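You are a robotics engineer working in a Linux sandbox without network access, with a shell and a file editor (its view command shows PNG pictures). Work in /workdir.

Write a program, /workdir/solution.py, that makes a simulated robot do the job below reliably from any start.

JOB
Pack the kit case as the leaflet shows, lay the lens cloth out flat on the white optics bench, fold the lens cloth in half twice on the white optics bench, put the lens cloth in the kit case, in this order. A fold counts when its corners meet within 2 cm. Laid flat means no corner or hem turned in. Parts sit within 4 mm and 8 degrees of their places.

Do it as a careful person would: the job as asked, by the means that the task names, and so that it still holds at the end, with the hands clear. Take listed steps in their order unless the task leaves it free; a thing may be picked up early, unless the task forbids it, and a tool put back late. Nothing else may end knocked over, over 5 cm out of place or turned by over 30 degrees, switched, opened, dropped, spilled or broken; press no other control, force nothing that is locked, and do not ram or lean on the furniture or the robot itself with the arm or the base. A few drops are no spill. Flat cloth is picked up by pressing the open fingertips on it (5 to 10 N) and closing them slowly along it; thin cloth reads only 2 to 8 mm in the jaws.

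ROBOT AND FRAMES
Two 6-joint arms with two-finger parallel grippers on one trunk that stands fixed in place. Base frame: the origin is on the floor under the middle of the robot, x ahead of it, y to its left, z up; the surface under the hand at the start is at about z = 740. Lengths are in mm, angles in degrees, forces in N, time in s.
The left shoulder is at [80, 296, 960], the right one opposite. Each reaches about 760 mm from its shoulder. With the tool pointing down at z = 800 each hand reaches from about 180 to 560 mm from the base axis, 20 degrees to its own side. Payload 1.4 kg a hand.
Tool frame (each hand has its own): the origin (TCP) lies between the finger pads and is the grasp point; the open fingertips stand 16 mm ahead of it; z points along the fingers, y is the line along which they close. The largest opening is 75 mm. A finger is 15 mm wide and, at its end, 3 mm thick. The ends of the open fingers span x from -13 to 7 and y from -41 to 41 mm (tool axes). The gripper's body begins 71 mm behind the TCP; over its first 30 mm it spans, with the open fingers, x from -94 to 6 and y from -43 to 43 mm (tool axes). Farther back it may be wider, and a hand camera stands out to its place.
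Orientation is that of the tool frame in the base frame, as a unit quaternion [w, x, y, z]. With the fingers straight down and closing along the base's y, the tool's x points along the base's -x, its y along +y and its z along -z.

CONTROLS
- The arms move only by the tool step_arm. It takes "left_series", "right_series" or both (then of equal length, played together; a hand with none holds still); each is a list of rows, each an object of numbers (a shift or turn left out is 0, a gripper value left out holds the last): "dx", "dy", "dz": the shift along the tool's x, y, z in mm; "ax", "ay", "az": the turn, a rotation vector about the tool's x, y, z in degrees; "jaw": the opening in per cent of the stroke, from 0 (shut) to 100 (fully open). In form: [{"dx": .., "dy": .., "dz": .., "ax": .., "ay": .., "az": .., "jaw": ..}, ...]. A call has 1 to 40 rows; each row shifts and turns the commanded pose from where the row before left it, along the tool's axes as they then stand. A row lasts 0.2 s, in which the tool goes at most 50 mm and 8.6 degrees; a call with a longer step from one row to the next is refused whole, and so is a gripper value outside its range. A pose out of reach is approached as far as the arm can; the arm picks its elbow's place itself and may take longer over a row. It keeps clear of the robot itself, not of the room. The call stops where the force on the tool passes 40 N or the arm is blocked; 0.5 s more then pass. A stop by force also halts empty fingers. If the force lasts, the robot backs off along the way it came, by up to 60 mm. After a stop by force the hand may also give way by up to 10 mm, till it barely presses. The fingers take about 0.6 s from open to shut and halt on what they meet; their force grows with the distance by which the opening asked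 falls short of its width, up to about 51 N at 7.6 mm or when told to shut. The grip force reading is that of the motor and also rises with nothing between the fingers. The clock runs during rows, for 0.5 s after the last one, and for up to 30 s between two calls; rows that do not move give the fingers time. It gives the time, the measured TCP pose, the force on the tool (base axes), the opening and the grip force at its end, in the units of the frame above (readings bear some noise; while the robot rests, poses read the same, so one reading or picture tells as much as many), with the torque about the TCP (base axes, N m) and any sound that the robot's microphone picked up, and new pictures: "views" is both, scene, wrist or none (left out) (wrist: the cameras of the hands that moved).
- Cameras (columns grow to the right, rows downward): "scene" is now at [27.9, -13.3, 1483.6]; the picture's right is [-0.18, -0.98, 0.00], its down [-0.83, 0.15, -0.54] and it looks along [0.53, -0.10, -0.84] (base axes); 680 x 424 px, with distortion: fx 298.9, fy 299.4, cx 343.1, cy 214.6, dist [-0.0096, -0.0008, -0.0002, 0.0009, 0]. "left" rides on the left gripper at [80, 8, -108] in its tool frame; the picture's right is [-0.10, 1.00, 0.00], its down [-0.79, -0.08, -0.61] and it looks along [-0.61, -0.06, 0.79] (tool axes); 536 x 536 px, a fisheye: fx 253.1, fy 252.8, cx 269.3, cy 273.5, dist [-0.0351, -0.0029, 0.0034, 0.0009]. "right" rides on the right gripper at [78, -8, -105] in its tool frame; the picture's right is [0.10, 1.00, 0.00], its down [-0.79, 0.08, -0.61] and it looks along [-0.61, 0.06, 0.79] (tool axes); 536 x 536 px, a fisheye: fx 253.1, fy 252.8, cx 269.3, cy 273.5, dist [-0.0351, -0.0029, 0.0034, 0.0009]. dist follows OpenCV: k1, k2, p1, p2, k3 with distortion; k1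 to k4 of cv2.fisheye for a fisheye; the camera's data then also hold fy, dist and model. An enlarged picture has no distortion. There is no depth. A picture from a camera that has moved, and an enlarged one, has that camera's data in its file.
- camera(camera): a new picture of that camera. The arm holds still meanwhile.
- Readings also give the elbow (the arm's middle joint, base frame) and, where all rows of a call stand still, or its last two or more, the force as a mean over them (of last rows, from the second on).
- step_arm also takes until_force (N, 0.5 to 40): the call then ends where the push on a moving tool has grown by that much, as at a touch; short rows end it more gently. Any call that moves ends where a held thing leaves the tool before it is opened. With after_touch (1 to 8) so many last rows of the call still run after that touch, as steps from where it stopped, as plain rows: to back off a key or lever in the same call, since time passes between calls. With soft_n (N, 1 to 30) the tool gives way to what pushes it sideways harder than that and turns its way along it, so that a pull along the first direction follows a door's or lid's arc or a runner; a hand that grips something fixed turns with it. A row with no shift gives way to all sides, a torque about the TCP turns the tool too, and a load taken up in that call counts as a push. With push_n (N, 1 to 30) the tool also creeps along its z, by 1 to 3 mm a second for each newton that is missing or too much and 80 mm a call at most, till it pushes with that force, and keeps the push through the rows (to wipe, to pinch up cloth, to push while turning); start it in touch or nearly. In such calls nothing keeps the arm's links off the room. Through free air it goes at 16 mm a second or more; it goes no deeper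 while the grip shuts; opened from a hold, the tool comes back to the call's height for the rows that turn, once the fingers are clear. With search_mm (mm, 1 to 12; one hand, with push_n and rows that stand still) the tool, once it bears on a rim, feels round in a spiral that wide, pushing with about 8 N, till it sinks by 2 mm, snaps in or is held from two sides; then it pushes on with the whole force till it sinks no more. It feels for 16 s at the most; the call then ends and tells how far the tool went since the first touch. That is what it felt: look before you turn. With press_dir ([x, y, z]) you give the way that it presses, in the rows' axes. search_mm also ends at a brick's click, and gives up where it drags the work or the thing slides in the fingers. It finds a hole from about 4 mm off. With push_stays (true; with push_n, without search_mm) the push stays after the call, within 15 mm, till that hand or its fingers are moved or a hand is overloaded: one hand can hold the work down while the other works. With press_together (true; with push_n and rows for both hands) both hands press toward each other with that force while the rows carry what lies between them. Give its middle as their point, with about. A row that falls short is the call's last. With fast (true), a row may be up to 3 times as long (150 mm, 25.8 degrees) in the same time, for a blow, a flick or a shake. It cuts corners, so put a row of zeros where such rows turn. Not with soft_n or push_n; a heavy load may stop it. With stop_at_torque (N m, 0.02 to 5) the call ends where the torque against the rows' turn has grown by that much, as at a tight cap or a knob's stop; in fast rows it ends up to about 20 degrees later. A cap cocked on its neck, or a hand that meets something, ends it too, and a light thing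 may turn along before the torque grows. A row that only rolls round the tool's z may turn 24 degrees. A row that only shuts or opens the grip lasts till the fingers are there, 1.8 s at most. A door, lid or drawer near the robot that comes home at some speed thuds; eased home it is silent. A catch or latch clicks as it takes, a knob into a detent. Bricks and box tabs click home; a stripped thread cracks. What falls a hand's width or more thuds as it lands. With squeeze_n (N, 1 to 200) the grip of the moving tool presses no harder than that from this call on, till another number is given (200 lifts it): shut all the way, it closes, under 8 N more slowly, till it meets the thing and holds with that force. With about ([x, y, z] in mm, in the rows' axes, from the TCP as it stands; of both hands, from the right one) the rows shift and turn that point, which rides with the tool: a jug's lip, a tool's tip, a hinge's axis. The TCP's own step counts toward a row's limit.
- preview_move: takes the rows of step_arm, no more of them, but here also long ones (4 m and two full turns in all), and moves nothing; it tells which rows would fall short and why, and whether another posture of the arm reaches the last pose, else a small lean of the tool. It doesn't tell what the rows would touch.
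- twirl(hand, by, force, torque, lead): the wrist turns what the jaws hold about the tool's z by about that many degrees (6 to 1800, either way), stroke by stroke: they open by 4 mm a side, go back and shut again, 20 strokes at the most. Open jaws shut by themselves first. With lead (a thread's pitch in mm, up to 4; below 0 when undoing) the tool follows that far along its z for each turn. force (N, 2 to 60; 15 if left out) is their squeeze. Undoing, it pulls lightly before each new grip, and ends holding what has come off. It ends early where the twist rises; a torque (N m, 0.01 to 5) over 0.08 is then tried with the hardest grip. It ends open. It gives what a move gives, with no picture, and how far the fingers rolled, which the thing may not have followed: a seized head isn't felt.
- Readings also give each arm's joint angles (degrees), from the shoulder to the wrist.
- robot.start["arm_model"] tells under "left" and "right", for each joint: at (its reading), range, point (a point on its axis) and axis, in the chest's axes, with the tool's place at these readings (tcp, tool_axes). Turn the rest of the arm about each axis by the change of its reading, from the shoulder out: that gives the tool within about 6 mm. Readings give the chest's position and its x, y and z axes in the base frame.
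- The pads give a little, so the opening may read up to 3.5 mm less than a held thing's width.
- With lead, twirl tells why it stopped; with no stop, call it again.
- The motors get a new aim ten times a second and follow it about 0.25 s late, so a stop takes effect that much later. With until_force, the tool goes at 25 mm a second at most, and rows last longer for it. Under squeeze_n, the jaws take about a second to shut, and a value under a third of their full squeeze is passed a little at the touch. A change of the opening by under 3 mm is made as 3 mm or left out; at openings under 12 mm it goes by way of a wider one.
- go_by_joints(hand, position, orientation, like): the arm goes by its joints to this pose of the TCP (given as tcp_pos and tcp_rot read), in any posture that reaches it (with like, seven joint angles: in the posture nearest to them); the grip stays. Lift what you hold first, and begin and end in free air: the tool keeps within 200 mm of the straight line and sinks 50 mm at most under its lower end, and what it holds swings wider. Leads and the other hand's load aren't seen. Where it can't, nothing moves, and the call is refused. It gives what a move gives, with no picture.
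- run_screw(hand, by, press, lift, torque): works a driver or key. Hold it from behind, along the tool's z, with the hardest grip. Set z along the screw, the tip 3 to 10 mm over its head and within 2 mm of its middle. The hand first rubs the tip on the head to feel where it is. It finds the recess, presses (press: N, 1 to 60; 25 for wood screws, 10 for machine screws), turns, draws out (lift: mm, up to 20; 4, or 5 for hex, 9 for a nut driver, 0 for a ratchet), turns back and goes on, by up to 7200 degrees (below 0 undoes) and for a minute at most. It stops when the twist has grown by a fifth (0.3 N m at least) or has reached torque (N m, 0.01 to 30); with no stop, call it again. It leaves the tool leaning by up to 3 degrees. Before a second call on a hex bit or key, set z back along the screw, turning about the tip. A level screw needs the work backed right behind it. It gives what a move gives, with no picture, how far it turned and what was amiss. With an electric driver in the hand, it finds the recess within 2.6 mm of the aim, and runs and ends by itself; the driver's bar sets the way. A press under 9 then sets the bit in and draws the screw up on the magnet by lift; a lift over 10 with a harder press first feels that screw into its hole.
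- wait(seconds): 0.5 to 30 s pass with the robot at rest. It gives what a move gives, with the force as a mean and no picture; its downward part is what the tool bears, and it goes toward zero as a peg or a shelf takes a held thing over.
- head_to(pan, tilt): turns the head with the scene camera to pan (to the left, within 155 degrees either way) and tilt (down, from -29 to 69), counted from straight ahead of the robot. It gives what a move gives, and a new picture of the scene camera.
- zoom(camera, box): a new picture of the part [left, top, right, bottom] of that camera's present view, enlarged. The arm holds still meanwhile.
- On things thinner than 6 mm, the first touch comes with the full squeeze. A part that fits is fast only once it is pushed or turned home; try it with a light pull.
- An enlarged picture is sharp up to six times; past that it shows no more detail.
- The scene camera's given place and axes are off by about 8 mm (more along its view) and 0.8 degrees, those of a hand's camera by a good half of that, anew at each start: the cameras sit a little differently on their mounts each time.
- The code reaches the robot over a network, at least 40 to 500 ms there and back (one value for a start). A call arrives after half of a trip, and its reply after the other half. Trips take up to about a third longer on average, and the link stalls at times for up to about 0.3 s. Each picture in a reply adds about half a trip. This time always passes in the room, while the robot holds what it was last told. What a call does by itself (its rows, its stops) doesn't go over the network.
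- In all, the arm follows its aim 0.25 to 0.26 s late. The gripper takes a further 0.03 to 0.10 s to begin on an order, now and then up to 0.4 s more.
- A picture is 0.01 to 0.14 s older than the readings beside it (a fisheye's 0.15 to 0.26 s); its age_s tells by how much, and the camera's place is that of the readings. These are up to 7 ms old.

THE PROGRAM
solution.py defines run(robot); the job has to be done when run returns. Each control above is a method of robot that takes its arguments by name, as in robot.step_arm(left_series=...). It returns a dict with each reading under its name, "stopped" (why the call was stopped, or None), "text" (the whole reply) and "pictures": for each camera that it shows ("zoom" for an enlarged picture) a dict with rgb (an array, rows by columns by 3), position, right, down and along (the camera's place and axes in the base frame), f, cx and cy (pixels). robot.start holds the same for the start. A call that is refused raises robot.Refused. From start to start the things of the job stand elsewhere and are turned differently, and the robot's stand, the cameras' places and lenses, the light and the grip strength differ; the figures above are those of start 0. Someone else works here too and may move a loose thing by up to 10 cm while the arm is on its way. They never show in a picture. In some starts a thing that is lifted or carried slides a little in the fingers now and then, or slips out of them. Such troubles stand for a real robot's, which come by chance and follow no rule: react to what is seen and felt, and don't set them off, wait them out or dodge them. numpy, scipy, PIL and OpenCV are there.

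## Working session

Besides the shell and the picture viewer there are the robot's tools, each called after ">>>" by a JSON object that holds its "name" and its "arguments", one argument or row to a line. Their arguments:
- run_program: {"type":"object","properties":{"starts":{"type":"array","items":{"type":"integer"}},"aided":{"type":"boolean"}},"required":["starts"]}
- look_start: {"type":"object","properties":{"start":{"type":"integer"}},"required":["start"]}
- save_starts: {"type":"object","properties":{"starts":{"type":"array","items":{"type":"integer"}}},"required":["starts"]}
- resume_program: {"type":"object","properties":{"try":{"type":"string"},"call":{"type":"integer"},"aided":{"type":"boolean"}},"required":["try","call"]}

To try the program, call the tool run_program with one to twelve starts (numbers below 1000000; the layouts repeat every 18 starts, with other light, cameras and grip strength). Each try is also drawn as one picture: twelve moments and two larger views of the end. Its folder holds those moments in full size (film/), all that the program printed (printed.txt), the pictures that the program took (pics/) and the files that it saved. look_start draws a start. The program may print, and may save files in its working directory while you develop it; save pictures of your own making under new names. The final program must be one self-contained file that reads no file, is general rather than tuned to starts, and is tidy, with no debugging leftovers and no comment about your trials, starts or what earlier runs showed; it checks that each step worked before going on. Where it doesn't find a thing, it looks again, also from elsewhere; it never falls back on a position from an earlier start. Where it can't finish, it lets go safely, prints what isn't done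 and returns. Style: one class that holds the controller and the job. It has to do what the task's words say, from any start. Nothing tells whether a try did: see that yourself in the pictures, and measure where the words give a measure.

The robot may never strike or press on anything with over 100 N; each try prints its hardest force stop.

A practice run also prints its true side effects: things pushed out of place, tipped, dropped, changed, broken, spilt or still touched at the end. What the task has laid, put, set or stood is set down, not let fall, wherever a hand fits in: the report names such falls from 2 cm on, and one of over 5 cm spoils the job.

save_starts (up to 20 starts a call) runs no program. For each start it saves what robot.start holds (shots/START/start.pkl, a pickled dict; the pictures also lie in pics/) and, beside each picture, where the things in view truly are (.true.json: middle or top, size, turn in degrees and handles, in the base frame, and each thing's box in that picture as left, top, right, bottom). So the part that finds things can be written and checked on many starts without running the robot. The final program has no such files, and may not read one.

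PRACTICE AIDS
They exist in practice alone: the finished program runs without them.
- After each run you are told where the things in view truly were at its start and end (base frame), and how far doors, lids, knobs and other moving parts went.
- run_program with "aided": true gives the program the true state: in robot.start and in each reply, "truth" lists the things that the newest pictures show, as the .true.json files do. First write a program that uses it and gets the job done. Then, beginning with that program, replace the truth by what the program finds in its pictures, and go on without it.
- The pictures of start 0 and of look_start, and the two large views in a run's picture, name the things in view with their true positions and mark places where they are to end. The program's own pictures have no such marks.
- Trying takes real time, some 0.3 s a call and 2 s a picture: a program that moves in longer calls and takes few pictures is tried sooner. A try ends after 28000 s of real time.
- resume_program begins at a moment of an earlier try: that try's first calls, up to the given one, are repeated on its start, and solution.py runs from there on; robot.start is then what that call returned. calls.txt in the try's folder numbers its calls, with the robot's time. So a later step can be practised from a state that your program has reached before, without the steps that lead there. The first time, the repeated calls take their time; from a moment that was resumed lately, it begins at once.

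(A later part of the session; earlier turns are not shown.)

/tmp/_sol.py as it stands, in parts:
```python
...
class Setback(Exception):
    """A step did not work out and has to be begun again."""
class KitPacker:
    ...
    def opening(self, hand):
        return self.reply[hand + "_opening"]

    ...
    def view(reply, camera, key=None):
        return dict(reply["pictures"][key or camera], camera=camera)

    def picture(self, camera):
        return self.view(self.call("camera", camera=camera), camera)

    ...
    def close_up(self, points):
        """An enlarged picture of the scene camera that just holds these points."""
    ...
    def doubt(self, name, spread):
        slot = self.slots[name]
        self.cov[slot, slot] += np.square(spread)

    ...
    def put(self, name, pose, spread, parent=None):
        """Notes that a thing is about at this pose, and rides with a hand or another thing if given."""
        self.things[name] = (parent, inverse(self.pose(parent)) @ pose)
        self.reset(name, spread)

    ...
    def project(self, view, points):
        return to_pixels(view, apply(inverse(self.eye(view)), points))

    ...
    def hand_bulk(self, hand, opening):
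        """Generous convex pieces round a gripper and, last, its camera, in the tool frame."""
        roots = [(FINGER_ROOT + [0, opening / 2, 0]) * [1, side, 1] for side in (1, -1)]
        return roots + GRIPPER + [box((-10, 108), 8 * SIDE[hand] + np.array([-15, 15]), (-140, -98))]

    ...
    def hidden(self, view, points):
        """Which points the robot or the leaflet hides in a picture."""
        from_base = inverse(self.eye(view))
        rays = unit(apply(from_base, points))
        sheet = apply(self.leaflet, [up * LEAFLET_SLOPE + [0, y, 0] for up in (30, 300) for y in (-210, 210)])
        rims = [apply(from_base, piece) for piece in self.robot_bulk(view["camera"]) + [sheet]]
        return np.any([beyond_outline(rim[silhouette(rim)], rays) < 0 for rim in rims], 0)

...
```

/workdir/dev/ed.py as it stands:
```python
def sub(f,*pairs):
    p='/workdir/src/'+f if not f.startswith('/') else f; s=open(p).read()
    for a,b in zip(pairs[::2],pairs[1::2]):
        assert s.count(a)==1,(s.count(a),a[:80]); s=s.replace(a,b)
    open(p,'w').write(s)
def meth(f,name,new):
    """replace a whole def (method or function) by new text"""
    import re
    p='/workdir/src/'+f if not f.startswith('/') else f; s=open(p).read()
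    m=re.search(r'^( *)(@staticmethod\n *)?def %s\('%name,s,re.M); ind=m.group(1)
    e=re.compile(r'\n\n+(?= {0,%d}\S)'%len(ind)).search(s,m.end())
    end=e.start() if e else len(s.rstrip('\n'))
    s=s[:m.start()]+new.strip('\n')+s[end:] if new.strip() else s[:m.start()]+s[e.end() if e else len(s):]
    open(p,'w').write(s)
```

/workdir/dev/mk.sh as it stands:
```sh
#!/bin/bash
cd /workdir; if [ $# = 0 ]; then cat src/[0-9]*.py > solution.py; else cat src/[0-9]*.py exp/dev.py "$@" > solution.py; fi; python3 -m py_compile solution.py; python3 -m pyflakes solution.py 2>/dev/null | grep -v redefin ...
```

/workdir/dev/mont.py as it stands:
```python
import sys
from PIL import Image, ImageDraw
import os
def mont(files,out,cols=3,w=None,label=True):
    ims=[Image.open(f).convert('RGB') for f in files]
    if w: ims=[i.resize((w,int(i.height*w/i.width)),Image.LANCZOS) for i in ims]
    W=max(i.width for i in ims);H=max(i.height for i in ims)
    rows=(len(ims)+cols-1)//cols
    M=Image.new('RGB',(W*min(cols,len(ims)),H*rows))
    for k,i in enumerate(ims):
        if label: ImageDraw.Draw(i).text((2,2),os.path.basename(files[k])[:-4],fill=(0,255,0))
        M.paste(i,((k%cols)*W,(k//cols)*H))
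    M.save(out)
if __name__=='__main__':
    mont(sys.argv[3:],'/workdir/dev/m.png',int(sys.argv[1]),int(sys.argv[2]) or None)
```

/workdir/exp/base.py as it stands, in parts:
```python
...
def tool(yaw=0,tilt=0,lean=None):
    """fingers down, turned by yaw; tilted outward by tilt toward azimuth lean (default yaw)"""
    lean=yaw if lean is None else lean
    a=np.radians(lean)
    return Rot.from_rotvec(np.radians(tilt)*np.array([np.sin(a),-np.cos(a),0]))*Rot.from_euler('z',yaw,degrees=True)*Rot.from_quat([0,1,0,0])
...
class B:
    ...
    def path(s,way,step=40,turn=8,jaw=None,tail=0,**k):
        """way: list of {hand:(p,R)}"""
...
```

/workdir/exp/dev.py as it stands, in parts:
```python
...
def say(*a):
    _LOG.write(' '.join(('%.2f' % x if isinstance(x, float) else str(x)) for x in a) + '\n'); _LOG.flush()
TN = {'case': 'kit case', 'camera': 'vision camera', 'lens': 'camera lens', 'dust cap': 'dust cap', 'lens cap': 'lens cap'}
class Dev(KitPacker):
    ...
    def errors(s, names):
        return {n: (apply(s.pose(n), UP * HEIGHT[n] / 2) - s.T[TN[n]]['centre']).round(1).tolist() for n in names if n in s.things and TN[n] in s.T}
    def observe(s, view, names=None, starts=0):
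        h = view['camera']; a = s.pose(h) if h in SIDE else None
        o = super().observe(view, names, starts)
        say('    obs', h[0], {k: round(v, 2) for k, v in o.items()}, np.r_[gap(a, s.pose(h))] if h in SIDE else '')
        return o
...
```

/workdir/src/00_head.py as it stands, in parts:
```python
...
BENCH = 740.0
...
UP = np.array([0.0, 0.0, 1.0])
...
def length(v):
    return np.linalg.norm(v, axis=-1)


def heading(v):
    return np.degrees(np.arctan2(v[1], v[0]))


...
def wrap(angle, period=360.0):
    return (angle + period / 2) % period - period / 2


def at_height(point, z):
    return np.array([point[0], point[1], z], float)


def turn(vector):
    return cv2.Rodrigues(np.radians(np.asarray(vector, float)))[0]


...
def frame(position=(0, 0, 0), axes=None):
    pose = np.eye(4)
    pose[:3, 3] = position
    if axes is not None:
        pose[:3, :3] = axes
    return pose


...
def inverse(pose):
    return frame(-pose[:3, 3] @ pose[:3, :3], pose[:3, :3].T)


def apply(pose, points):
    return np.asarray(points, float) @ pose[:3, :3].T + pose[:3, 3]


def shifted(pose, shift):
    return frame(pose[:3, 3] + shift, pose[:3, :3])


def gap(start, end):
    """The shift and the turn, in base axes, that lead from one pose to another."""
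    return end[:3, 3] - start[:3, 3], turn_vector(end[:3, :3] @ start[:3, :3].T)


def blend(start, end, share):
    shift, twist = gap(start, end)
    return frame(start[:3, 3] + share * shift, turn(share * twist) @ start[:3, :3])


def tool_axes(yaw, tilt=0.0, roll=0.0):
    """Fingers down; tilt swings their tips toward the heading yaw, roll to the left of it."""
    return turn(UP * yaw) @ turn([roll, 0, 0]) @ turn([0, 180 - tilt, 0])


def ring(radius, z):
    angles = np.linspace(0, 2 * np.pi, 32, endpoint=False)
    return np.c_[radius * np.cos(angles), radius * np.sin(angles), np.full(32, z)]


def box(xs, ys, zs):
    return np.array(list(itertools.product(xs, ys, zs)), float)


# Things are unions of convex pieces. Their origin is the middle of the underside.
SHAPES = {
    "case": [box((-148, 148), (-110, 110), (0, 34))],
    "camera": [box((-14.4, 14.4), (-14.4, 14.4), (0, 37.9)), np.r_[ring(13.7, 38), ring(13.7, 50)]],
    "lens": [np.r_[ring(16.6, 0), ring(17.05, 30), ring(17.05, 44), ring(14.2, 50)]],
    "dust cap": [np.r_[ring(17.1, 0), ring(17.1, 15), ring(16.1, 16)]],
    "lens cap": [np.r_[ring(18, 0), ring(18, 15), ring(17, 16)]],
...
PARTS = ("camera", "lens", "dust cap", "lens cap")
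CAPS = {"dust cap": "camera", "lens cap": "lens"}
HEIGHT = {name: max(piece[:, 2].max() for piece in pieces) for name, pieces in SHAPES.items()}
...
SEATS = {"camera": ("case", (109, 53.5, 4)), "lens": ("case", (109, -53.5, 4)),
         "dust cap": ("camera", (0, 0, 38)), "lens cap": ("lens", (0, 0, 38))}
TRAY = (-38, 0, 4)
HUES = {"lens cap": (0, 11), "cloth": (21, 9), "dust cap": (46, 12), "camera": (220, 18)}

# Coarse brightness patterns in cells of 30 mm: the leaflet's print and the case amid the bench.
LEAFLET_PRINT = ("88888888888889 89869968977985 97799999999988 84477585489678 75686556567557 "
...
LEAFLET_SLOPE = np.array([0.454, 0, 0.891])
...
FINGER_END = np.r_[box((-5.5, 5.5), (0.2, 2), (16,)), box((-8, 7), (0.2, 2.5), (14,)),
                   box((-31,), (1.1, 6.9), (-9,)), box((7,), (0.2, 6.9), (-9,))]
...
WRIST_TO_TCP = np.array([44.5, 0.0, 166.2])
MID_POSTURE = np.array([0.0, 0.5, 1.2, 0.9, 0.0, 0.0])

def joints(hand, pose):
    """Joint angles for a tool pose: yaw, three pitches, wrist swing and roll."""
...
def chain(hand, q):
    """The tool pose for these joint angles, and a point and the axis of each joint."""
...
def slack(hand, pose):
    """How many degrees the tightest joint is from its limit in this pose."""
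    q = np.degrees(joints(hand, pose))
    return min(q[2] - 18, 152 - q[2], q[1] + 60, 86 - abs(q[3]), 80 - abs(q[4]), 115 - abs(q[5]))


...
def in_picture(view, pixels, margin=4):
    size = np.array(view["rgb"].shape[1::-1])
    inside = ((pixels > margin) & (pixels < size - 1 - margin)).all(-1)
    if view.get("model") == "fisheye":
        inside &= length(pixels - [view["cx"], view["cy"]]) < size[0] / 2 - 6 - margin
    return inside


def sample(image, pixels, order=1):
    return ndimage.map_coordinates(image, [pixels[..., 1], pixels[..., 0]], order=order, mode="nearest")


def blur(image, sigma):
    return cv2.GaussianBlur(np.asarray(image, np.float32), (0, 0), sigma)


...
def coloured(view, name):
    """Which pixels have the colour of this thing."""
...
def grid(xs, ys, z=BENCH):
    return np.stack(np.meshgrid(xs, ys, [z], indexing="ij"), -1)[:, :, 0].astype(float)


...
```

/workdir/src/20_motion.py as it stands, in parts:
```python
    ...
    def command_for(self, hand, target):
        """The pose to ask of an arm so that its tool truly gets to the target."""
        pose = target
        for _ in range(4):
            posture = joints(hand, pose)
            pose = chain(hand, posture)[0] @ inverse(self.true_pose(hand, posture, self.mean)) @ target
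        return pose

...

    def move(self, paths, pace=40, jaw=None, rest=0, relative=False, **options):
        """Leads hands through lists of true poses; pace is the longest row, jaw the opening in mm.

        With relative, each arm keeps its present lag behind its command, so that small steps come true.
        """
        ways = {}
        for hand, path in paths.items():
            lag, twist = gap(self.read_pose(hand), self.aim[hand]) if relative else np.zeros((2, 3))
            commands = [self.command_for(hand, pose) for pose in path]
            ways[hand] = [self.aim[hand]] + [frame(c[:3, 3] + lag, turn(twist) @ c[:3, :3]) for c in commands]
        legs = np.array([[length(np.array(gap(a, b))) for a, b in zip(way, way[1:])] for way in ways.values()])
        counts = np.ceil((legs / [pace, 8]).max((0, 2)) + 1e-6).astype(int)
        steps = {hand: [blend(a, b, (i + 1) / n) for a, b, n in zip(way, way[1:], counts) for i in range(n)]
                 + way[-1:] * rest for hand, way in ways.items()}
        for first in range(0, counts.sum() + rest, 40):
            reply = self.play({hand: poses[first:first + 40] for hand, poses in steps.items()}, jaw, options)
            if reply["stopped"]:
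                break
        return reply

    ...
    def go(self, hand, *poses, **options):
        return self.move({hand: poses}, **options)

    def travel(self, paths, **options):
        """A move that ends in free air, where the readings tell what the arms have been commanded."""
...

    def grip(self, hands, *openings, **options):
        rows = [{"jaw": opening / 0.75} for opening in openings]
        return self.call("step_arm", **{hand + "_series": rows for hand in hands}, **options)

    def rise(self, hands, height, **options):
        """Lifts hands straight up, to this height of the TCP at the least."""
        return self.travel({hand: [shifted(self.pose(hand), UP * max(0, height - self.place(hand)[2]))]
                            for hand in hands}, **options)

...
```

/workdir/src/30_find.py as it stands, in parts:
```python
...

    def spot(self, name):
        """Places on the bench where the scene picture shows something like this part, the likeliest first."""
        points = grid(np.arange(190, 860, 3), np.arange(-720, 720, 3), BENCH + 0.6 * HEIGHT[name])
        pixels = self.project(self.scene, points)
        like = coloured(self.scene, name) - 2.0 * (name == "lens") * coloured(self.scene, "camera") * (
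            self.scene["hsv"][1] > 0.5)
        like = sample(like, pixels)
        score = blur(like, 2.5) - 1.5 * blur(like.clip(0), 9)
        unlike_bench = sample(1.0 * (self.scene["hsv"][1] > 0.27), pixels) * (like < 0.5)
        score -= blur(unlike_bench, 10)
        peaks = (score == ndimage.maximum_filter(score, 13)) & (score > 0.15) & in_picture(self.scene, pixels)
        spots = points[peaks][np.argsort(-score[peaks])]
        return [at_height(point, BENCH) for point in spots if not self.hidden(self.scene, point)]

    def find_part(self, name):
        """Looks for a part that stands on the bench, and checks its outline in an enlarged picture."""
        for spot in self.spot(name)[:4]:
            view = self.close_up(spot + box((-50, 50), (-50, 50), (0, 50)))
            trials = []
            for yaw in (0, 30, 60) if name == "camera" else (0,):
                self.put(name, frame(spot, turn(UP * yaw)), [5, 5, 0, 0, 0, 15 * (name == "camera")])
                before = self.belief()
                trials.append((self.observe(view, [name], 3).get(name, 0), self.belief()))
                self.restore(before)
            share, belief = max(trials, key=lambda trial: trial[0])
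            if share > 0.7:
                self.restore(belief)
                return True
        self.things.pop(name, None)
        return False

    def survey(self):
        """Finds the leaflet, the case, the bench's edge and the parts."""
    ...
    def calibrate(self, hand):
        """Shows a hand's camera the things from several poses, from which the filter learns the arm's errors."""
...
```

```bash
cd /workdir; cut -c1-200 runs/006_start1/out.txt | head -14; cut -c1-190 runs/006_start10/out.txt; grep -E "obs|edge|^\{" runs/006_start16/out.txt | cut -c1-190
```

```text
1 t3/1 l [249.4 517.3 978.8] yaw 30 tilt 0 F [-1.5 -1.8 -1. ] op 74.90 0.10   
1 t3/1 r [ 251.6 -520.   979.8] yaw -30 tilt 0 F [-1.5  1.8 -0.9] op 74.90 0.00   
2 head_to {'pan': 0.0, 'tilt': 58.94839075906747}
3 zoom {'camera': 'scene', 'box': [381, 142, 582, 268]}
    obs s {'case': 1.0} 
4 zoom {'camera': 'scene', 'box': [343, 180, 440, 240]}
    obs s {'camera': 0.42} 
    obs s {'camera': 1.0} 
    obs s {'camera': 1.0} 
5 zoom {'camera': 'scene', 'box': [347, 172, 444, 232]}
    obs s {'lens': 0.63} 
6 zoom {'camera': 'scene', 'box': [300, 161, 397, 222]}
    obs s {'lens': 1.0} 
7 zoom {'camera': 'scene', 'box': [336, 209, 433, 270]}
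1 t2/1 l [252.2 520.1 978.2] yaw 30 tilt 1 F [-0.6 -1.3 -0.6] op 75.00 0.00   
1 t2/1 r [ 249.4 -520.1  980.5] yaw -30 tilt 0 F [-1.5  1.6 -0.8] op 75.00 0.20   
2 head_to {'pan': 0.0, 'tilt': 59.053086910708224}
3 zoom {'camera': 'scene', 'box': [318, 146, 558, 296]}
    obs s {'case': 0.98} 
4 zoom {'camera': 'scene', 'box': [236, 205, 333, 266]}
    obs s {'lens': 0.32} 
5 zoom {'camera': 'scene', 'box': [262, 143, 359, 203]}
    obs s {'lens': 0.98} 
6 zoom {'camera': 'scene', 'box': [310, 211, 407, 271]}
    obs s {'dust cap': 0.89} 
7 zoom {'camera': 'scene', 'box': [227, 156, 324, 216]}
    obs s {'lens cap': 0.95} 
{'case': [11.1, 5.7, 0.0], 'lens': [9.6, 6.6, 0.0], 'dust cap': [10.1, 4.3, 0.0], 'lens cap': [8.7, 5.9, 0.0]} [656.  99. 740.] -5.00 [735.0, 81.0, 873.0] -95.00
8 t10/11 l [347.9  92.3 899.8] yaw -35 tilt 10 F [-1.2  1.2 -1.4] op 75.00 0.00 {'views': 'wrist'}  
    obs l {'case': 0.48, 'dust cap': 1.0, 'lens cap': 1.0, 'left': 1.0} [ 6.6 13.5 -5.6  2.4  3.6  0.5]
9 t13/14 l [348.5 -10.  870. ] yaw 4 tilt 20 F [-0.8  1.1  0.6] op 75.00 0.10 {'views': 'wrist'}  
    obs l {'case': 0.76, 'lens': 1.0, 'dust cap': 0.98, 'lens cap': 1.0, 'left': 1.0} [12.7 23.8 -6.2  3.1  4.2 -0.8]
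10 t16/17 l [446.5  48.3 867.9] yaw -55 tilt 27 F [-0.4 -0.1 -0.3] op 75.00 0.10 {'views': 'wrist'}  
    obs l {'case': 0.78, 'lens': 1.0, 'dust cap': 0.95, 'lens cap': 1.0, 'left': 0.71} [-1.4 -2.6 -0.1  0.2  0.5 -0.4]
11 t19/20 l [330.4  73.  851.7] yaw -26 tilt 12 F [ 2.  -1.6  0.5] op 75.00 0.10 {'views': 'wrist'}  
    obs l {'case': 0.72, 'dust cap': 1.0, 'lens cap': 1.0, 'left': 0.97} [ 2.3 -0.7 -0.4  0.  -0.2 -0. ]
12 t22/22 l [243.5 124.1 918.8] yaw 9 tilt 18 F [-0.1 -1.6 -0.4] op 75.00 0.20 {'views': 'wrist'}  
    obs l {'case': 0.65, 'lens': 1.0, 'dust cap': 0.98, 'lens cap': 1.0, 'left': 1.0} [-2.8  1.8 -1.   0.   0.3 -0. ]
13 t25/24 l [249.6 516.3 979.8] yaw 30 tilt 0 F [-1.8 -2.7 -1. ] op 75.00 0.00   
14 zoom {'camera': 'scene', 'box': [156, 219, 388, 364]}
edge 256.16 260.00
15 t28/27 r [346.3 -96.  900.1] yaw 35 tilt 10 F [0.4 0.9 0.9] op 75.00 0.10 {'views': 'wrist'}  
    obs r {'case': 0.97, 'lens': 1.0, 'dust cap': 1.0, 'lens cap': 1.0, 'right': 0.97} [10.4  2.6 -0.4 -1.5 -1.2  2.8]
16 t31/29 r [349.6   6.6 870.6] yaw -5 tilt 20 F [0.7 0.2 0.1] op 75.00 0.00 {'views': 'wrist'}  
    obs r {'case': 0.76, 'lens': 1.0, 'dust cap': 0.95, 'lens cap': 1.0, 'right': 0.96} [ 0.6 -2.2 -1.  -0.2  0.4  0.4]
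17 t35/32 r [444.4 -51.1 871.3] yaw 55 tilt 28 F [-1.  -0.7  0.9] op 75.00 0.00 {'views': 'wrist'}  
    obs r {'case': 0.93, 'lens': 0.94, 'dust cap': 0.96, 'lens cap': 1.0, 'right': 0.91} [ 0.6  2.1  1.2  0.1 -0.4  0.3]
18 t37/34 r [ 272.1 -120.3  851.5] yaw 25 tilt 12 F [ 0.2  0.8 -0.3] op 75.00 0.00 {'views': 'wrist'}  
    obs r {'case': 0.9, 'dust cap': 1.0, 'right': 1.0} [ 2.1  1.5 -0.1  0.2 -0.  -0. ]
19 t40/36 r [396.5 -17.6 920.7] yaw -9 tilt 18 F [0.1 1.4 0.9] op 75.00 0.00 {'views': 'wrist'}  
    obs r {'case': 0.95, 'lens': 1.0, 'dust cap': 0.76, 'lens cap': 1.0, 'right': 0.89} [-1.6 -0.2  0.  -0.3 -0.   0.4]
{'case': [9.8, 4.7, 0.0], 'lens': [7.3, 6.0, 0.0], 'dust cap': [8.1, 3.3, 0.0], 'lens cap': [6.2, 5.3, 0.0]}
20 t42/38 r [ 399.1 -198.4  776.9] yaw 0 tilt 10 F [-0.1 -0.5  1. ] op 0.00 39.90   
21 t44/39 r [ 398.9 -199.   765. ] yaw -0 tilt 10 F [-0.3  0.6  0.6] op 0.00 39.20   
22 t45/39 r [ 399.2 -198.9  761.1] yaw -0 tilt 10 F [-1.1  0.2  4.3] op 0.00 39.60   
23 t46/40 r [ 398.8 -198.5  761.1] yaw 0 tilt 10 F [0.7 0.  5.8] op 0.00 39.10   
   F 4 [-0.4  0.4  0.  -0.  -0.   0.1]
24 t48/41 r [ 398.6 -198.9  760.7] yaw 0 tilt 10 F [-0.3 -0.8  8.3] op 0.00 38.60   
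   F 8 [-0.6  0.  -0.4 -0.1  0.1  0.1]
25 t50/42 r [ 398.5 -199.7  760. ] yaw 0 tilt 10 F [-0.8 -1.2 11.1] op 0.00 39.30   
   F 12 [-0.8 -0.7 -1.1 -0.1  0.1  0.1]
26 t51/43 r [ 398.3 -199.5  759.7] yaw -0 tilt 10 F [-0.2 -0.2 15.9] op 0.00 39.00   
   F 16 [-1.  -0.5 -1.4 -0.2  0.1 -0. ]
27 t53/44 r [ 398.1 -199.3  759.4] yaw -0 tilt 10 F [ 0.5  1.  19.2] op 0.00 39.20   
   F 20 [-1.2 -0.3 -1.7 -0.3  0.1  0.1]
28 t55/45 r [ 398.5 -198.4  760.5] yaw 0 tilt 10 F [ 0.   0.2 10.8] op 0.00 39.50   
   F 10 [-0.7  0.6 -0.6 -0.4  0.2  0.2]
29 t56/46 r [ 399.  -198.1  761.4] yaw 0 tilt 10 F [-0.6  0.2 -0.2] op 0.00 39.10   
30 t58/46 r [ 400.  -197.7  825.8] yaw -0 tilt 10 F [ 0.4  0.3 -0.6] op 0.00 39.20   
31 t60/47 r [ 459.  -200.2  775.4] yaw 30 tilt 29 F [-0.5  0.3  0.4] op 0.00 38.80   
32 t61/48 r [ 458.9 -199.4  764.9] yaw 30 tilt 28 F [-0.5  0.6  0.3] op 0.00 38.80   
33 t62/49 r [ 459.  -200.2  762.4] yaw 30 tilt 28 F [-1.2 -0.8  4. ] op 0.00 39.00   
34 t64/50 r [ 458.5 -199.9  762.2] yaw 30 tilt 28 F [-1.  -0.2  5.1] op 0.00 39.80   
   F 4 [-0.5  0.3 -0.2 -0.1  0.1  0.1]
35 t65/50 r [ 458.  -199.6  761.5] yaw 30 tilt 28 F [0.2 0.1 6.7] op 0.00 39.10   
   F 8 [-1.   0.7 -0.9 -0.2  0.3  0.1]
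36 t67/52 r [ 457.7 -201.1  761. ] yaw 30 tilt 28 F [ 0.6  0.4 12. ] op 0.00 39.40   
   F 12 [-1.3 -0.8 -1.4 -0.3  0.3 -0.1]
37 t69/53 r [ 456.3 -201.4  760. ] yaw 30 tilt 28 F [-0.2 -0.1 16.5] op 0.00 39.10   
   F 16 [-2.8 -1.1 -2.4 -0.5  0.6 -0.1]
38 t70/54 r [ 453.1 -202.2  758.1] yaw 30 tilt 27 F [ 0.  -0.2 21.3] op 0.00 39.10   
   F 20 [-6.  -1.8 -4.2 -0.8  1.1  0. ]
39 t72/54 r [ 457.6 -200.3  761. ] yaw 30 tilt 28 F [-0.4 -0.2  8.3] op 0.00 38.90   
   F 10 [-1.4  0.  -1.4 -0.3  0.3  0.1]
40 t74/56 r [ 458.9 -199.1  762.9] yaw 30 tilt 28 F [-1.   0.2  0.7] op 0.00 38.80   
41 t75/56 r [ 459.7 -197.9  827. ] yaw 30 tilt 28 F [ 0.5 -0.3 -1.7] op 0.00 39.40   
    obs s {'case': 0.99} 
    obs s {'camera': 1.0} 
    obs s {'camera': 1.0} 
    obs s {'camera': 1.0} 
    obs s {'lens': 0.27} 
    obs s {'lens': 0.99} 
    obs s {'dust cap': 0.85} 
    obs s {'lens cap': 0.95} 
{'case': [9.8, -8.8, 0.0], 'camera': [7.0, -8.3, 0.0], 'lens': [5.5, -7.9, 0.0], 'dust cap': [6.8, -9.9, 0.0], 'lens cap': [7.3, -10.8, 0.0]} [636.  83. 740.] 3.00 [706.0, 94.0, 873.0] -87.0
    obs l {'case': 0.43, 'camera': 0.93, 'dust cap': 1.0, 'lens cap': 1.0, 'left': 1.0} [ 7.8 10.  -9.2  2.2  1.8  2.7]
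    obs l {'case': 0.63, 'camera': 0.97, 'dust cap': 1.0, 'lens cap': 1.0, 'left': 0.77} [ 2.  -2.4  1.7  1.8  0.  -0.1]
    obs l {'case': 0.73, 'camera': 1.0, 'lens': 0.97, 'dust cap': 0.98, 'lens cap': 1.0} [-3.  -2.8  0.8  0.6  0.6 -0.3]
    obs l {'case': 0.0, 'camera': 0.96, 'dust cap': 1.0, 'lens cap': 1.0, 'left': 1.0} [ 1.2 -0.6 -0.3  0.1 -0.2 -0.2]
    obs l {'case': 0.55, 'lens': 0.97, 'dust cap': 1.0, 'lens cap': 1.0, 'left': 0.97} [-1.5  1.5 -0.9  0.1  0.3  0. ]
edge 303.56 310.00
    obs r {'case': 0.77, 'camera': 1.0, 'lens': 0.98, 'dust cap': 1.0, 'lens cap': 1.0, 'right': 0.97} [ 5.9 -9.1  1.8  1.1  0.1 -2.4]
    obs r {'case': 0.73, 'camera': 1.0, 'lens': 1.0, 'dust cap': 1.0, 'lens cap': 1.0, 'right': 1.0} [-2.3 -2.  -2.3  0.1 -0.1  0. ]
    obs r {'case': 0.85, 'camera': 0.98, 'lens': 1.0, 'dust cap': 1.0, 'lens cap': 0.96, 'right': 0.95} [-1.1  0.4  0.1  0.1  0.2 -0.1]
    obs r {'case': 0.67, 'camera': 1.0, 'dust cap': 1.0, 'lens cap': 0.98, 'right': 1.0} [ 2.5 -0.2  0.1  0.1 -0.5 -0.2]
    obs r {'case': 0.85, 'camera': 1.0, 'lens': 0.96, 'dust cap': 0.93, 'lens cap': 1.0, 'right': 0.61} [-1.5  1.3 -0.1  0.1  0.2  0.2]
{'case': [7.6, -7.0, 0.0], 'camera': [5.9, -6.6, 0.0], 'lens': [4.8, -6.4, 0.0], 'dust cap': [5.8, -7.9, 0.0], 'lens cap': [6.0, -8.4, 0.0]}
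```

```bash
cd /workdir; python3 dev/mont.py 2 680 runs/006_start1/pics/000_scene.png runs/006_start1/pics/002_scene.png
```

```text
(no output)
```

View /workdir/dev/m.png

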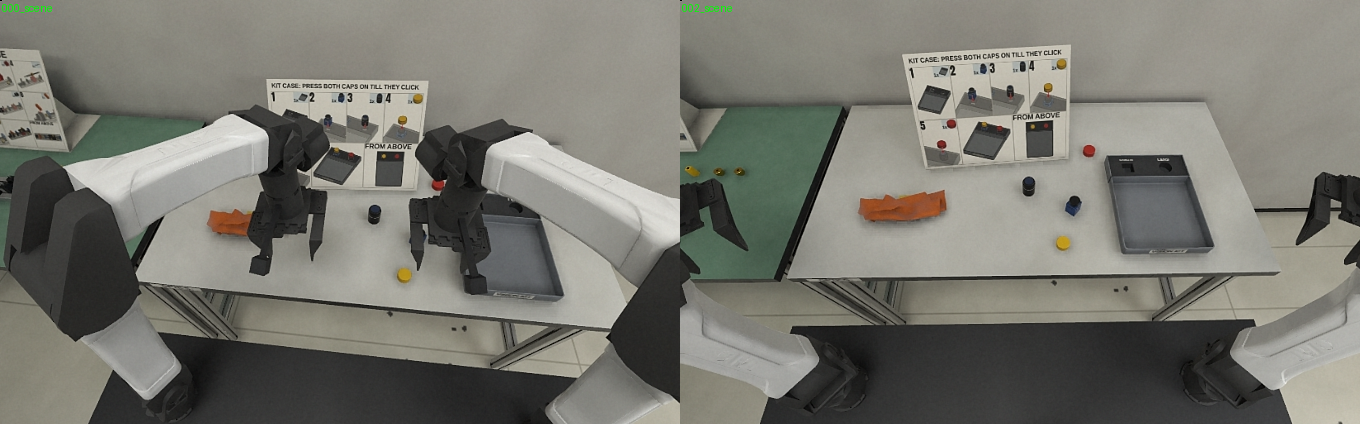

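```bash
cd /workdir; tail -2 runs/006_start1/out.txt
python3 - <<'E'
import sys; sys.path.insert(0,'dev')
from ed import *
sub('00_head.py','''MID_POSTURE =''','''STIFFNESS = np.array([80e3, 80e3, 80e3, 10e3, 10e3, 10e3])  # N mm per radian
MID_POSTURE =''','''TRAY = (-38, 0, 4)
''','''TRAY = (-38, 0, 4)
FOAM = 28.0
WIDTH = {"camera": 29, "lens": 34, "dust cap": 34, "lens cap": 36}
''','''# Things are unions''','''def filled(piece):
    """Points all over a convex piece."""
    pairs = np.array(list(itertools.combinations(piece, 2)))
    return np.concatenate([piece] + [share * pairs[:, 0] + (1 - share) * pairs[:, 1] for share in (0.25, 0.5, 0.75)])


def outside_box(points, low, high):
    """How far points lie outside of a box; below 0 they are inside."""
    beyond = np.maximum(np.asarray(low) - points, points - np.asarray(high))
    return length(beyond.clip(0)) + beyond.max(-1).clip(max=0)


# Things are unions''')
meth('30_find.py','spot','''
    def spot(self, name):
        """Places on the bench where the scene picture shows something like this part, the likeliest first."""
        points = grid(np.arange(190, 860, 3), np.arange(-720, 720, 3), BENCH + 0.6 * HEIGHT[name])
        pixels = self.project(self.scene, points)
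        like, blue, dark = (sample(coloured(self.scene, key), pixels, 0) for key in (name, "camera", "lens"))
        like = like if name in CAPS else blue | dark
        gaudy = sample(self.scene["hsv"][1] > 0.3, pixels, 0) & ~like
        score = blur(like, 2.5) - 1.5 * blur(like, 10) - blur(gaudy, 10)
        peaks = (score == ndimage.maximum_filter(score, 13)) & (score > 0.12) & in_picture(self.scene, pixels)
        score += blur(blue, 5) * {"camera": 2, "lens": -1}.get(name, 0)
        spots = points[peaks][np.argsort(-score[peaks])]
        return [at_height(point, BENCH) for point in spots if not self.hidden(self.scene, point)]
''')
sub('30_find.py','if share > 0.7:','if share > 0.76:')
sub('20_motion.py','''    def move(self, paths,''','''    def clearance(self, points, ignore=()):
        """The least distance from these points to the leaflet and to the things on the bench."""
        sheet = self.leaflet @ frame(axes=turn([0, np.degrees(np.arcsin(LEAFLET_SLOPE[0])), 0]))
        gaps = [outside_box(apply(inverse(sheet), points), (-4, -216, -100), (200, 216, 304))]
        for name in set(self.things) - set(ignore):
            local = apply(inverse(self.pose(name)), points)
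            if name == "case":
                gaps.append(outside_box(local, *SHAPES[name][0][[0, -1]]))
            else:
                gaps.append(outside_box(np.c_[length(local[:, :2]), local[:, 2]], (-19, -9), (19, HEIGHT[name])))
        return np.min(gaps)

    def hand_points(self, hand, opening):
        """Points all over a hand, in its tool frame."""
        fingers = [(FINGER_END + [0, opening / 2, 0]) * [1, side, 1] for side in (1, -1)]
        return np.concatenate([filled(piece) for piece in fingers + self.hand_bulk(hand, opening)])

    def move(self, paths,''','''    def grip(self,''','''    def loaded(self, hand, command, point, force):
        """The command under which the soft arm stays in a pose while it exerts a force at a point of its tool."""
        posture = joints(hand, command)
        _, pivots, axes = chain(hand, posture)
        return chain(hand, posture + np.cross(axes, apply(command, point) - pivots) @ force / STIFFNESS)[0]

    def press(self, hand, pose, point, forces, **options):
        """Presses straight down with one force after the other; point is where, in the tool frame."""
        command = self.command_for(hand, pose)
        steps = [self.loaded(hand, command, point, -force * UP) for force in forces]
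        return self.follow({hand: steps}, 10, **options)

    def grip(self,''','''    def move(self, paths, pace=40, jaw=None, rest=0, relative=False, **options):
        """Leads hands through lists of true poses; pace is the longest row, jaw the opening in mm.
''','''    def move(self, paths, pace=40, relative=False, **options):
        """Leads hands through lists of true poses.
''','''            ways[hand] = [self.aim[hand]] + [frame(c[:3, 3] + lag, turn(twist) @ c[:3, :3]) for c in commands]
''','''            ways[hand] = [frame(c[:3, 3] + lag, turn(twist) @ c[:3, :3]) for c in commands]
        return self.follow(ways, pace, **options)

    def follow(self, commands, pace, jaw=None, rest=0, **options):
        """Goes through lists of commanded poses; pace is the longest row, jaw the opening in mm."""
        ways = {hand: [self.aim[hand], *way] for hand, way in commands.items()}
''')
E
cat > src/40_pack.py <<'E'

    # ------------------------------------------------------------------ packing the parts

    def seat(self, name):
        base, place = SEATS[name]
        return self.pose(base) @ frame(place)

    def holding(self, name, goal):
        """The pose of the hand that holds a part when the part is at the goal."""
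        return goal @ inverse(self.pose(name)) @ self.pose(self.things[name][0])

    def ease(self, hand, pose, body, ignore):
        """How comfortably a hand gets down to this pose; below 0 it cannot."""
        leeway = min(self.leeway(hand, pose), self.leeway(hand, shifted(pose, 60 * UP)))
        if leeway < 0:
            return -1
        room = min(self.clearance(apply(pose, body) + lift * UP, ignore) for lift in (0, 25, 60))
        swing = abs(wrap(heading(pose[:3, 1]) - 90 - np.degrees(joints(hand, pose)[0])))
        return -1 if room < 1 else 100 + min(leeway, 30) + 4 * min(room, 12) - 0.3 * swing

    def best_turn(self, hand, name, in_hand, goal):
        """The goal, turned as the part's symmetry allows so that it suits the hand best, and how well it does."""
        body, ignore = self.hand_points(hand, WIDTH[name] + 14), (name, "case", SEATS[name][0])
        goals = [goal @ frame(axes=turn(UP * yaw)) for yaw in range(0, 360, 90 if name == "camera" else 15)]
        scores = [self.ease(hand, option @ inverse(in_hand), body, ignore) for option in goals]
        return goals[np.argmax(scores)], max(scores)

    def choose_grasp(self, hand, name, goal):
        """The tool pose in which to grasp a standing part so that it can be set down at the goal, or None."""
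        part = self.pose(name)
        body = self.hand_points(hand, WIDTH[name] + 22)
        options = []
        for yaw in heading(part[:3, 0]) + np.arange(0, 360, 90 if name == "camera" else 15):
            for tilt in (12, 22, 32):
                axes = tool_axes(yaw, tilt)
                position = part[:3, 3] - axes @ [-2, 0, 8]
                position[2] = part[2, 3] + (3 if name in CAPS else 25) - (axes @ [7, 0, 16])[2]
                if slack(hand, frame(position, axes)) > -19:
                    options.append((self.ease(hand, frame(position, axes), body, (name,)), frame(position, axes), tilt))
        options = sorted((option for option in options if option[0] > 0), key=lambda option: -option[0])
        best, best_score = None, 0
        for wanted in (12, 22, 32):
            for score, grasp, tilt in [option for option in options if option[2] == wanted][:1]:
                at_goal = self.best_turn(hand, name, inverse(grasp) @ part, goal)[1]
                if at_goal > 0 and score + at_goal - 0.7 * tilt > best_score:
                    best, best_score = grasp, score + at_goal - 0.7 * tilt
        return best

    def route(self, hand, target, body, ignore, floor):
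        """Poses on the straight way to the target, each as low as the things below it and the floor allow."""
        start = self.pose(hand)
        count = int(max(length(np.array(gap(start, target))) / [25, 8])) + 2
        poses = [blend(start, target, share) for share in np.linspace(0, 1, count)]
        heights = []
        for pose in poses:
            points, z = apply(pose, body) - pose[2, 3] * UP, floor
            while self.clearance(points + z * UP, ignore) < 11 and z < floor + 75:
                z += 8
            heights.append(z)
        heights = ndimage.maximum_filter1d(heights, 3)
        poses = [frame(at_height(pose[:3, 3], z), pose[:3, :3]) for pose, z in zip(poses, heights)]
        for pose in poses[1:-1]:
            while pose[0, 3] > 300 and (self.clearance(apply(pose, body), self.things) < 15 or slack(hand, pose) < -17):
                pose[0, 3] -= 10
        return poses + [target]

    def pick(self, hand, name, grasp):
        """Grasps a standing part, watching it with the hand's camera on the way down."""
        offset, wide = inverse(self.pose(name)) @ grasp, WIDTH[name] + 22
        hover = shifted(grasp, 60 * UP)
        way = self.route(hand, hover, self.hand_points(hand, wide), (), max(hover[2, 3], min(self.place(hand)[2], 880)))
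        for lift in (60, 32, 0):
            target = shifted(self.pose(name) @ offset, lift * UP)
            if lift == 60:
                reply = self.travel({hand: way}, jaw=wide, rest=1, views="wrist")
            else:
                reply = self.travel({hand: [target]}, pace=10, relative=True, rest=1, views="wrist")
            self.doubt(name, [0.7, 0.7, 0, 0, 0, 0])
            if self.observe(self.view(reply, hand), starts=2 * (lift == 60)).get(name, 0) < 0.5:
                raise Setback("the %s is not where it was" % name)
        self.grip([hand], WIDTH[name] + 12, WIDTH[name] + 4, 0, 0, squeeze_n=30)
        if abs(self.opening(hand) - WIDTH[name] + 1.5) > 4:
            raise Setback("the %s was not grasped squarely" % name)
        in_hand = inverse(self.pose(hand)) @ self.pose(name)
        in_hand[:3, :3], in_hand[1, 3] = offset[:3, :3].T, 0
        self.put(name, self.pose(hand) @ in_hand, [1, 1, 1, 1, 1, 0.5], hand)

    def check_hold(self, hand, name):
        if self.opening(hand) < WIDTH[name] - 9:
            raise Setback("the %s slipped out of the fingers" % name)

    def carry(self, hand, name, goal):
        """Carries a part, low over the bench, to a goal pose."""
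        in_hand = inverse(self.pose(hand)) @ self.pose(name)
        load = apply(in_hand, np.r_[ring(20, 0), ring(10, 0), ring(20, HEIGHT[name])])
        body = np.r_[self.hand_points(hand, WIDTH[name]), load]
        floor = self.place(hand)[2] - self.place(name)[2] + BENCH + 14
        self.travel({hand: self.route(hand, self.holding(name, goal), body, (name,), floor)}, pace=26)
        self.check_hold(hand, name)

    def inspect_hold(self, hand, name):
        """Sees from two sides how a part sits in the fingers and over its seat."""
        self.doubt(name, [0.7, 0.7, 1, 1, 1, 0.3])
        self.observe(self.picture(hand), starts=2)
        self.observe(self.close_up(self.place(name) + box((-70, 70), (-110, 110), (-30, 50))))

    def insert(self, hand, name):
        """Brings a held part over its seat and lowers it in."""
        depth = 12 if name in CAPS else FOAM - SEATS[name][1][2]
        goal = self.best_turn(hand, name, inverse(self.pose(hand)) @ self.pose(name), self.seat(name))[0]
        turned = inverse(self.seat(name)) @ goal
        self.carry(hand, name, shifted(goal, (depth + 24) * UP))
        for _ in range(5):
            self.inspect_hold(hand, name)
            goal = self.seat(name) @ turned
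            for lift in (10, 5, 3, 2.5, 2):
                self.travel({hand: [self.holding(name, shifted(goal, (depth + lift) * UP))]}, pace=5, relative=True)
                if lift < 4 and length((self.place(name) - goal[:3, 3])[:2]) < 0.6:
                    break
            self.go(hand, self.holding(name, shifted(goal, (depth - 9) * UP)), pace=3, relative=True, views="wrist")
            if self.place(name)[2] - goal[2, 3] < depth - 5 or name in CAPS:
                break
            self.travel({hand: [self.holding(name, shifted(goal, (depth + 12) * UP))]}, pace=6)
            self.check_hold(hand, name)
        else:
            raise Setback("the %s did not go in" % name)
        foot = (inverse(self.pose(hand)) @ self.pose(name))[:3, 3]
        down = shifted(self.pose(hand), (goal[2, 3] - self.place(name)[2]) * UP)
        self.go(hand, down, pace=5)
        for force in (3, 8, 14, 20, 26, 30) if name in CAPS else (3,):
            self.press(hand, down, foot, [force], rest=1)
        self.press(hand, self.pose(hand), foot, [1])
        self.grip([hand], WIDTH[name] + 4, WIDTH[name] + 14)
        self.put(name, goal, [1, 1, 1, 1, 1, 1], SEATS[name][0])
        self.rise([hand], 850, pace=15)
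E
cat > exp/e5.py <<'E'
def main(k):
    k.survey()
    k.calibrate('right')
    for n in PARTS:
        t0=time.time(); g=k.choose_grasp('right',n,k.seat(n)); say('==',n,time.time()-t0)
        k.pick('right',n,g); say(k.errors(['case',n]))
        k.insert('right',n)
        k.observe(k.close_up(k.place(n)+box((-50,50),(-50,50),(0,50)))); k.picture('right')
        say(k.errors(['case',n]), k.T[TN[n]], k.T['kit case']['centre'])
    for e in k.log:
        if 'click' in e['r'].get('text',''): say(e['r']['text'][-300:], list(e['r']))
E
dev/mk.sh exp/e5.py
```

```text
KeyError: 'leaflet'
```

>>> {"name": "run_program", "arguments": {
  "starts": [3,9],
  "aided": true
}}

```text
start 3: the program ran to its end; ended at 214 s after 118 calls; force stops 0; side effects: none; picture: runs/007_start3/film.png
truly, at the start (base frame, mm): vision camera middle [490.0, -162.0, 765.0], turned -165.0 degrees; camera lens middle [558.0, -208.0, 765.0], turned -121.0 degrees; dust cap middle [407.0, -228.0, 748.0], turned -48.0 degrees; lens cap middle [318.0, -38.0, 748.0], turned -152.0 degrees; lens cloth middle [425.0, 165.0, 761.0], its own corners [[428.0, 253.0, 741.0], [430.0, 167.0, 741.0], [432.0, 23.0, 741.0], [465.0, 186.0, 772.0]], 20% lying open; white optics bench top [555.0, -80.0, 740.0], turned -90.0 degrees; kit case top [410.0, -405.0, 744.0], turned -90.0 degrees; kit case middle [448.0, -405.0, 757.0], turned -90.0 degrees; leaflet middle [721.0, -88.0, 873.0], turned -94.0 degrees
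truly, at the end (base frame, mm): vision camera middle [556.0, -352.0, 769.0], turned -179.0 degrees; camera lens middle [556.0, -459.0, 769.0], turned -150.0 degrees; dust cap middle [556.0, -352.0, 798.0], turned -59.0 degrees; lens cap middle [620.0, -486.0, 758.0], turned -90.0 degrees; lens cloth middle [425.0, 165.0, 761.0], its own corners [[428.0, 253.0, 741.0], [430.0, 167.0, 741.0], [432.0, 23.0, 741.0], [465.0, 186.0, 772.0]], 20% lying open; white optics bench top [555.0, -80.0, 740.0], turned -90.0 degrees; kit case top [410.0, -405.0, 744.0], turned -90.0 degrees; kit case middle [448.0, -405.0, 757.0], turned -90.0 degrees; leaflet middle [721.0, -88.0, 873.0], turned -94.0 degrees; small carriage middle [395.0, 860.0, 767.0], turned -98.0 degrees; bearing cap middle [490.0, 825.0, 748.0], turned -98.0 degrees

start 9: the program ran to its end; ended at 162 s after 98 calls; force stops 0; side effects: none; picture: runs/007_start9/film.png
truly, at the start (base frame, mm): vision camera middle [506.0, -152.0, 765.0], turned -113.0 degrees; camera lens middle [562.0, -63.0, 765.0], turned -42.0 degrees; dust cap middle [381.0, -68.0, 748.0], turned 40.0 degrees; lens cap middle [483.0, 11.0, 748.0], turned 77.0 degrees; lens cloth middle [430.0, 273.0, 758.0], its own corners [[401.0, 336.0, 741.0], [459.0, 271.0, 741.0], [494.0, 141.0, 741.0], [393.0, 274.0, 777.0]], 22% lying open; white optics bench top [555.0, 20.0, 740.0], turned -90.0 degrees; kit case top [410.0, -305.0, 744.0], turned -90.0 degrees; kit case middle [448.0, -305.0, 757.0], turned -90.0 degrees; leaflet middle [725.0, 111.0, 873.0], turned -89.0 degrees
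truly, at the end (base frame, mm): vision camera middle [556.0, -251.0, 769.0], turned -90.0 degrees; camera lens middle [556.0, -358.0, 769.0], turned -73.0 degrees; dust cap middle [556.0, -251.0, 798.0], turned 9.0 degrees; lens cap middle [556.0, -358.0, 797.0], turned 47.0 degrees; lens cloth middle [430.0, 273.0, 758.0], its own corners [[401.0, 336.0, 741.0], [459.0, 271.0, 741.0], [494.0, 141.0, 741.0], [393.0, 274.0, 777.0]], 22% lying open; white optics bench top [555.0, 20.0, 740.0], turned -90.0 degrees; kit case top [410.0, -305.0, 744.0], turned -90.0 degrees; kit case middle [448.0, -305.0, 757.0], turned -90.0 degrees
```

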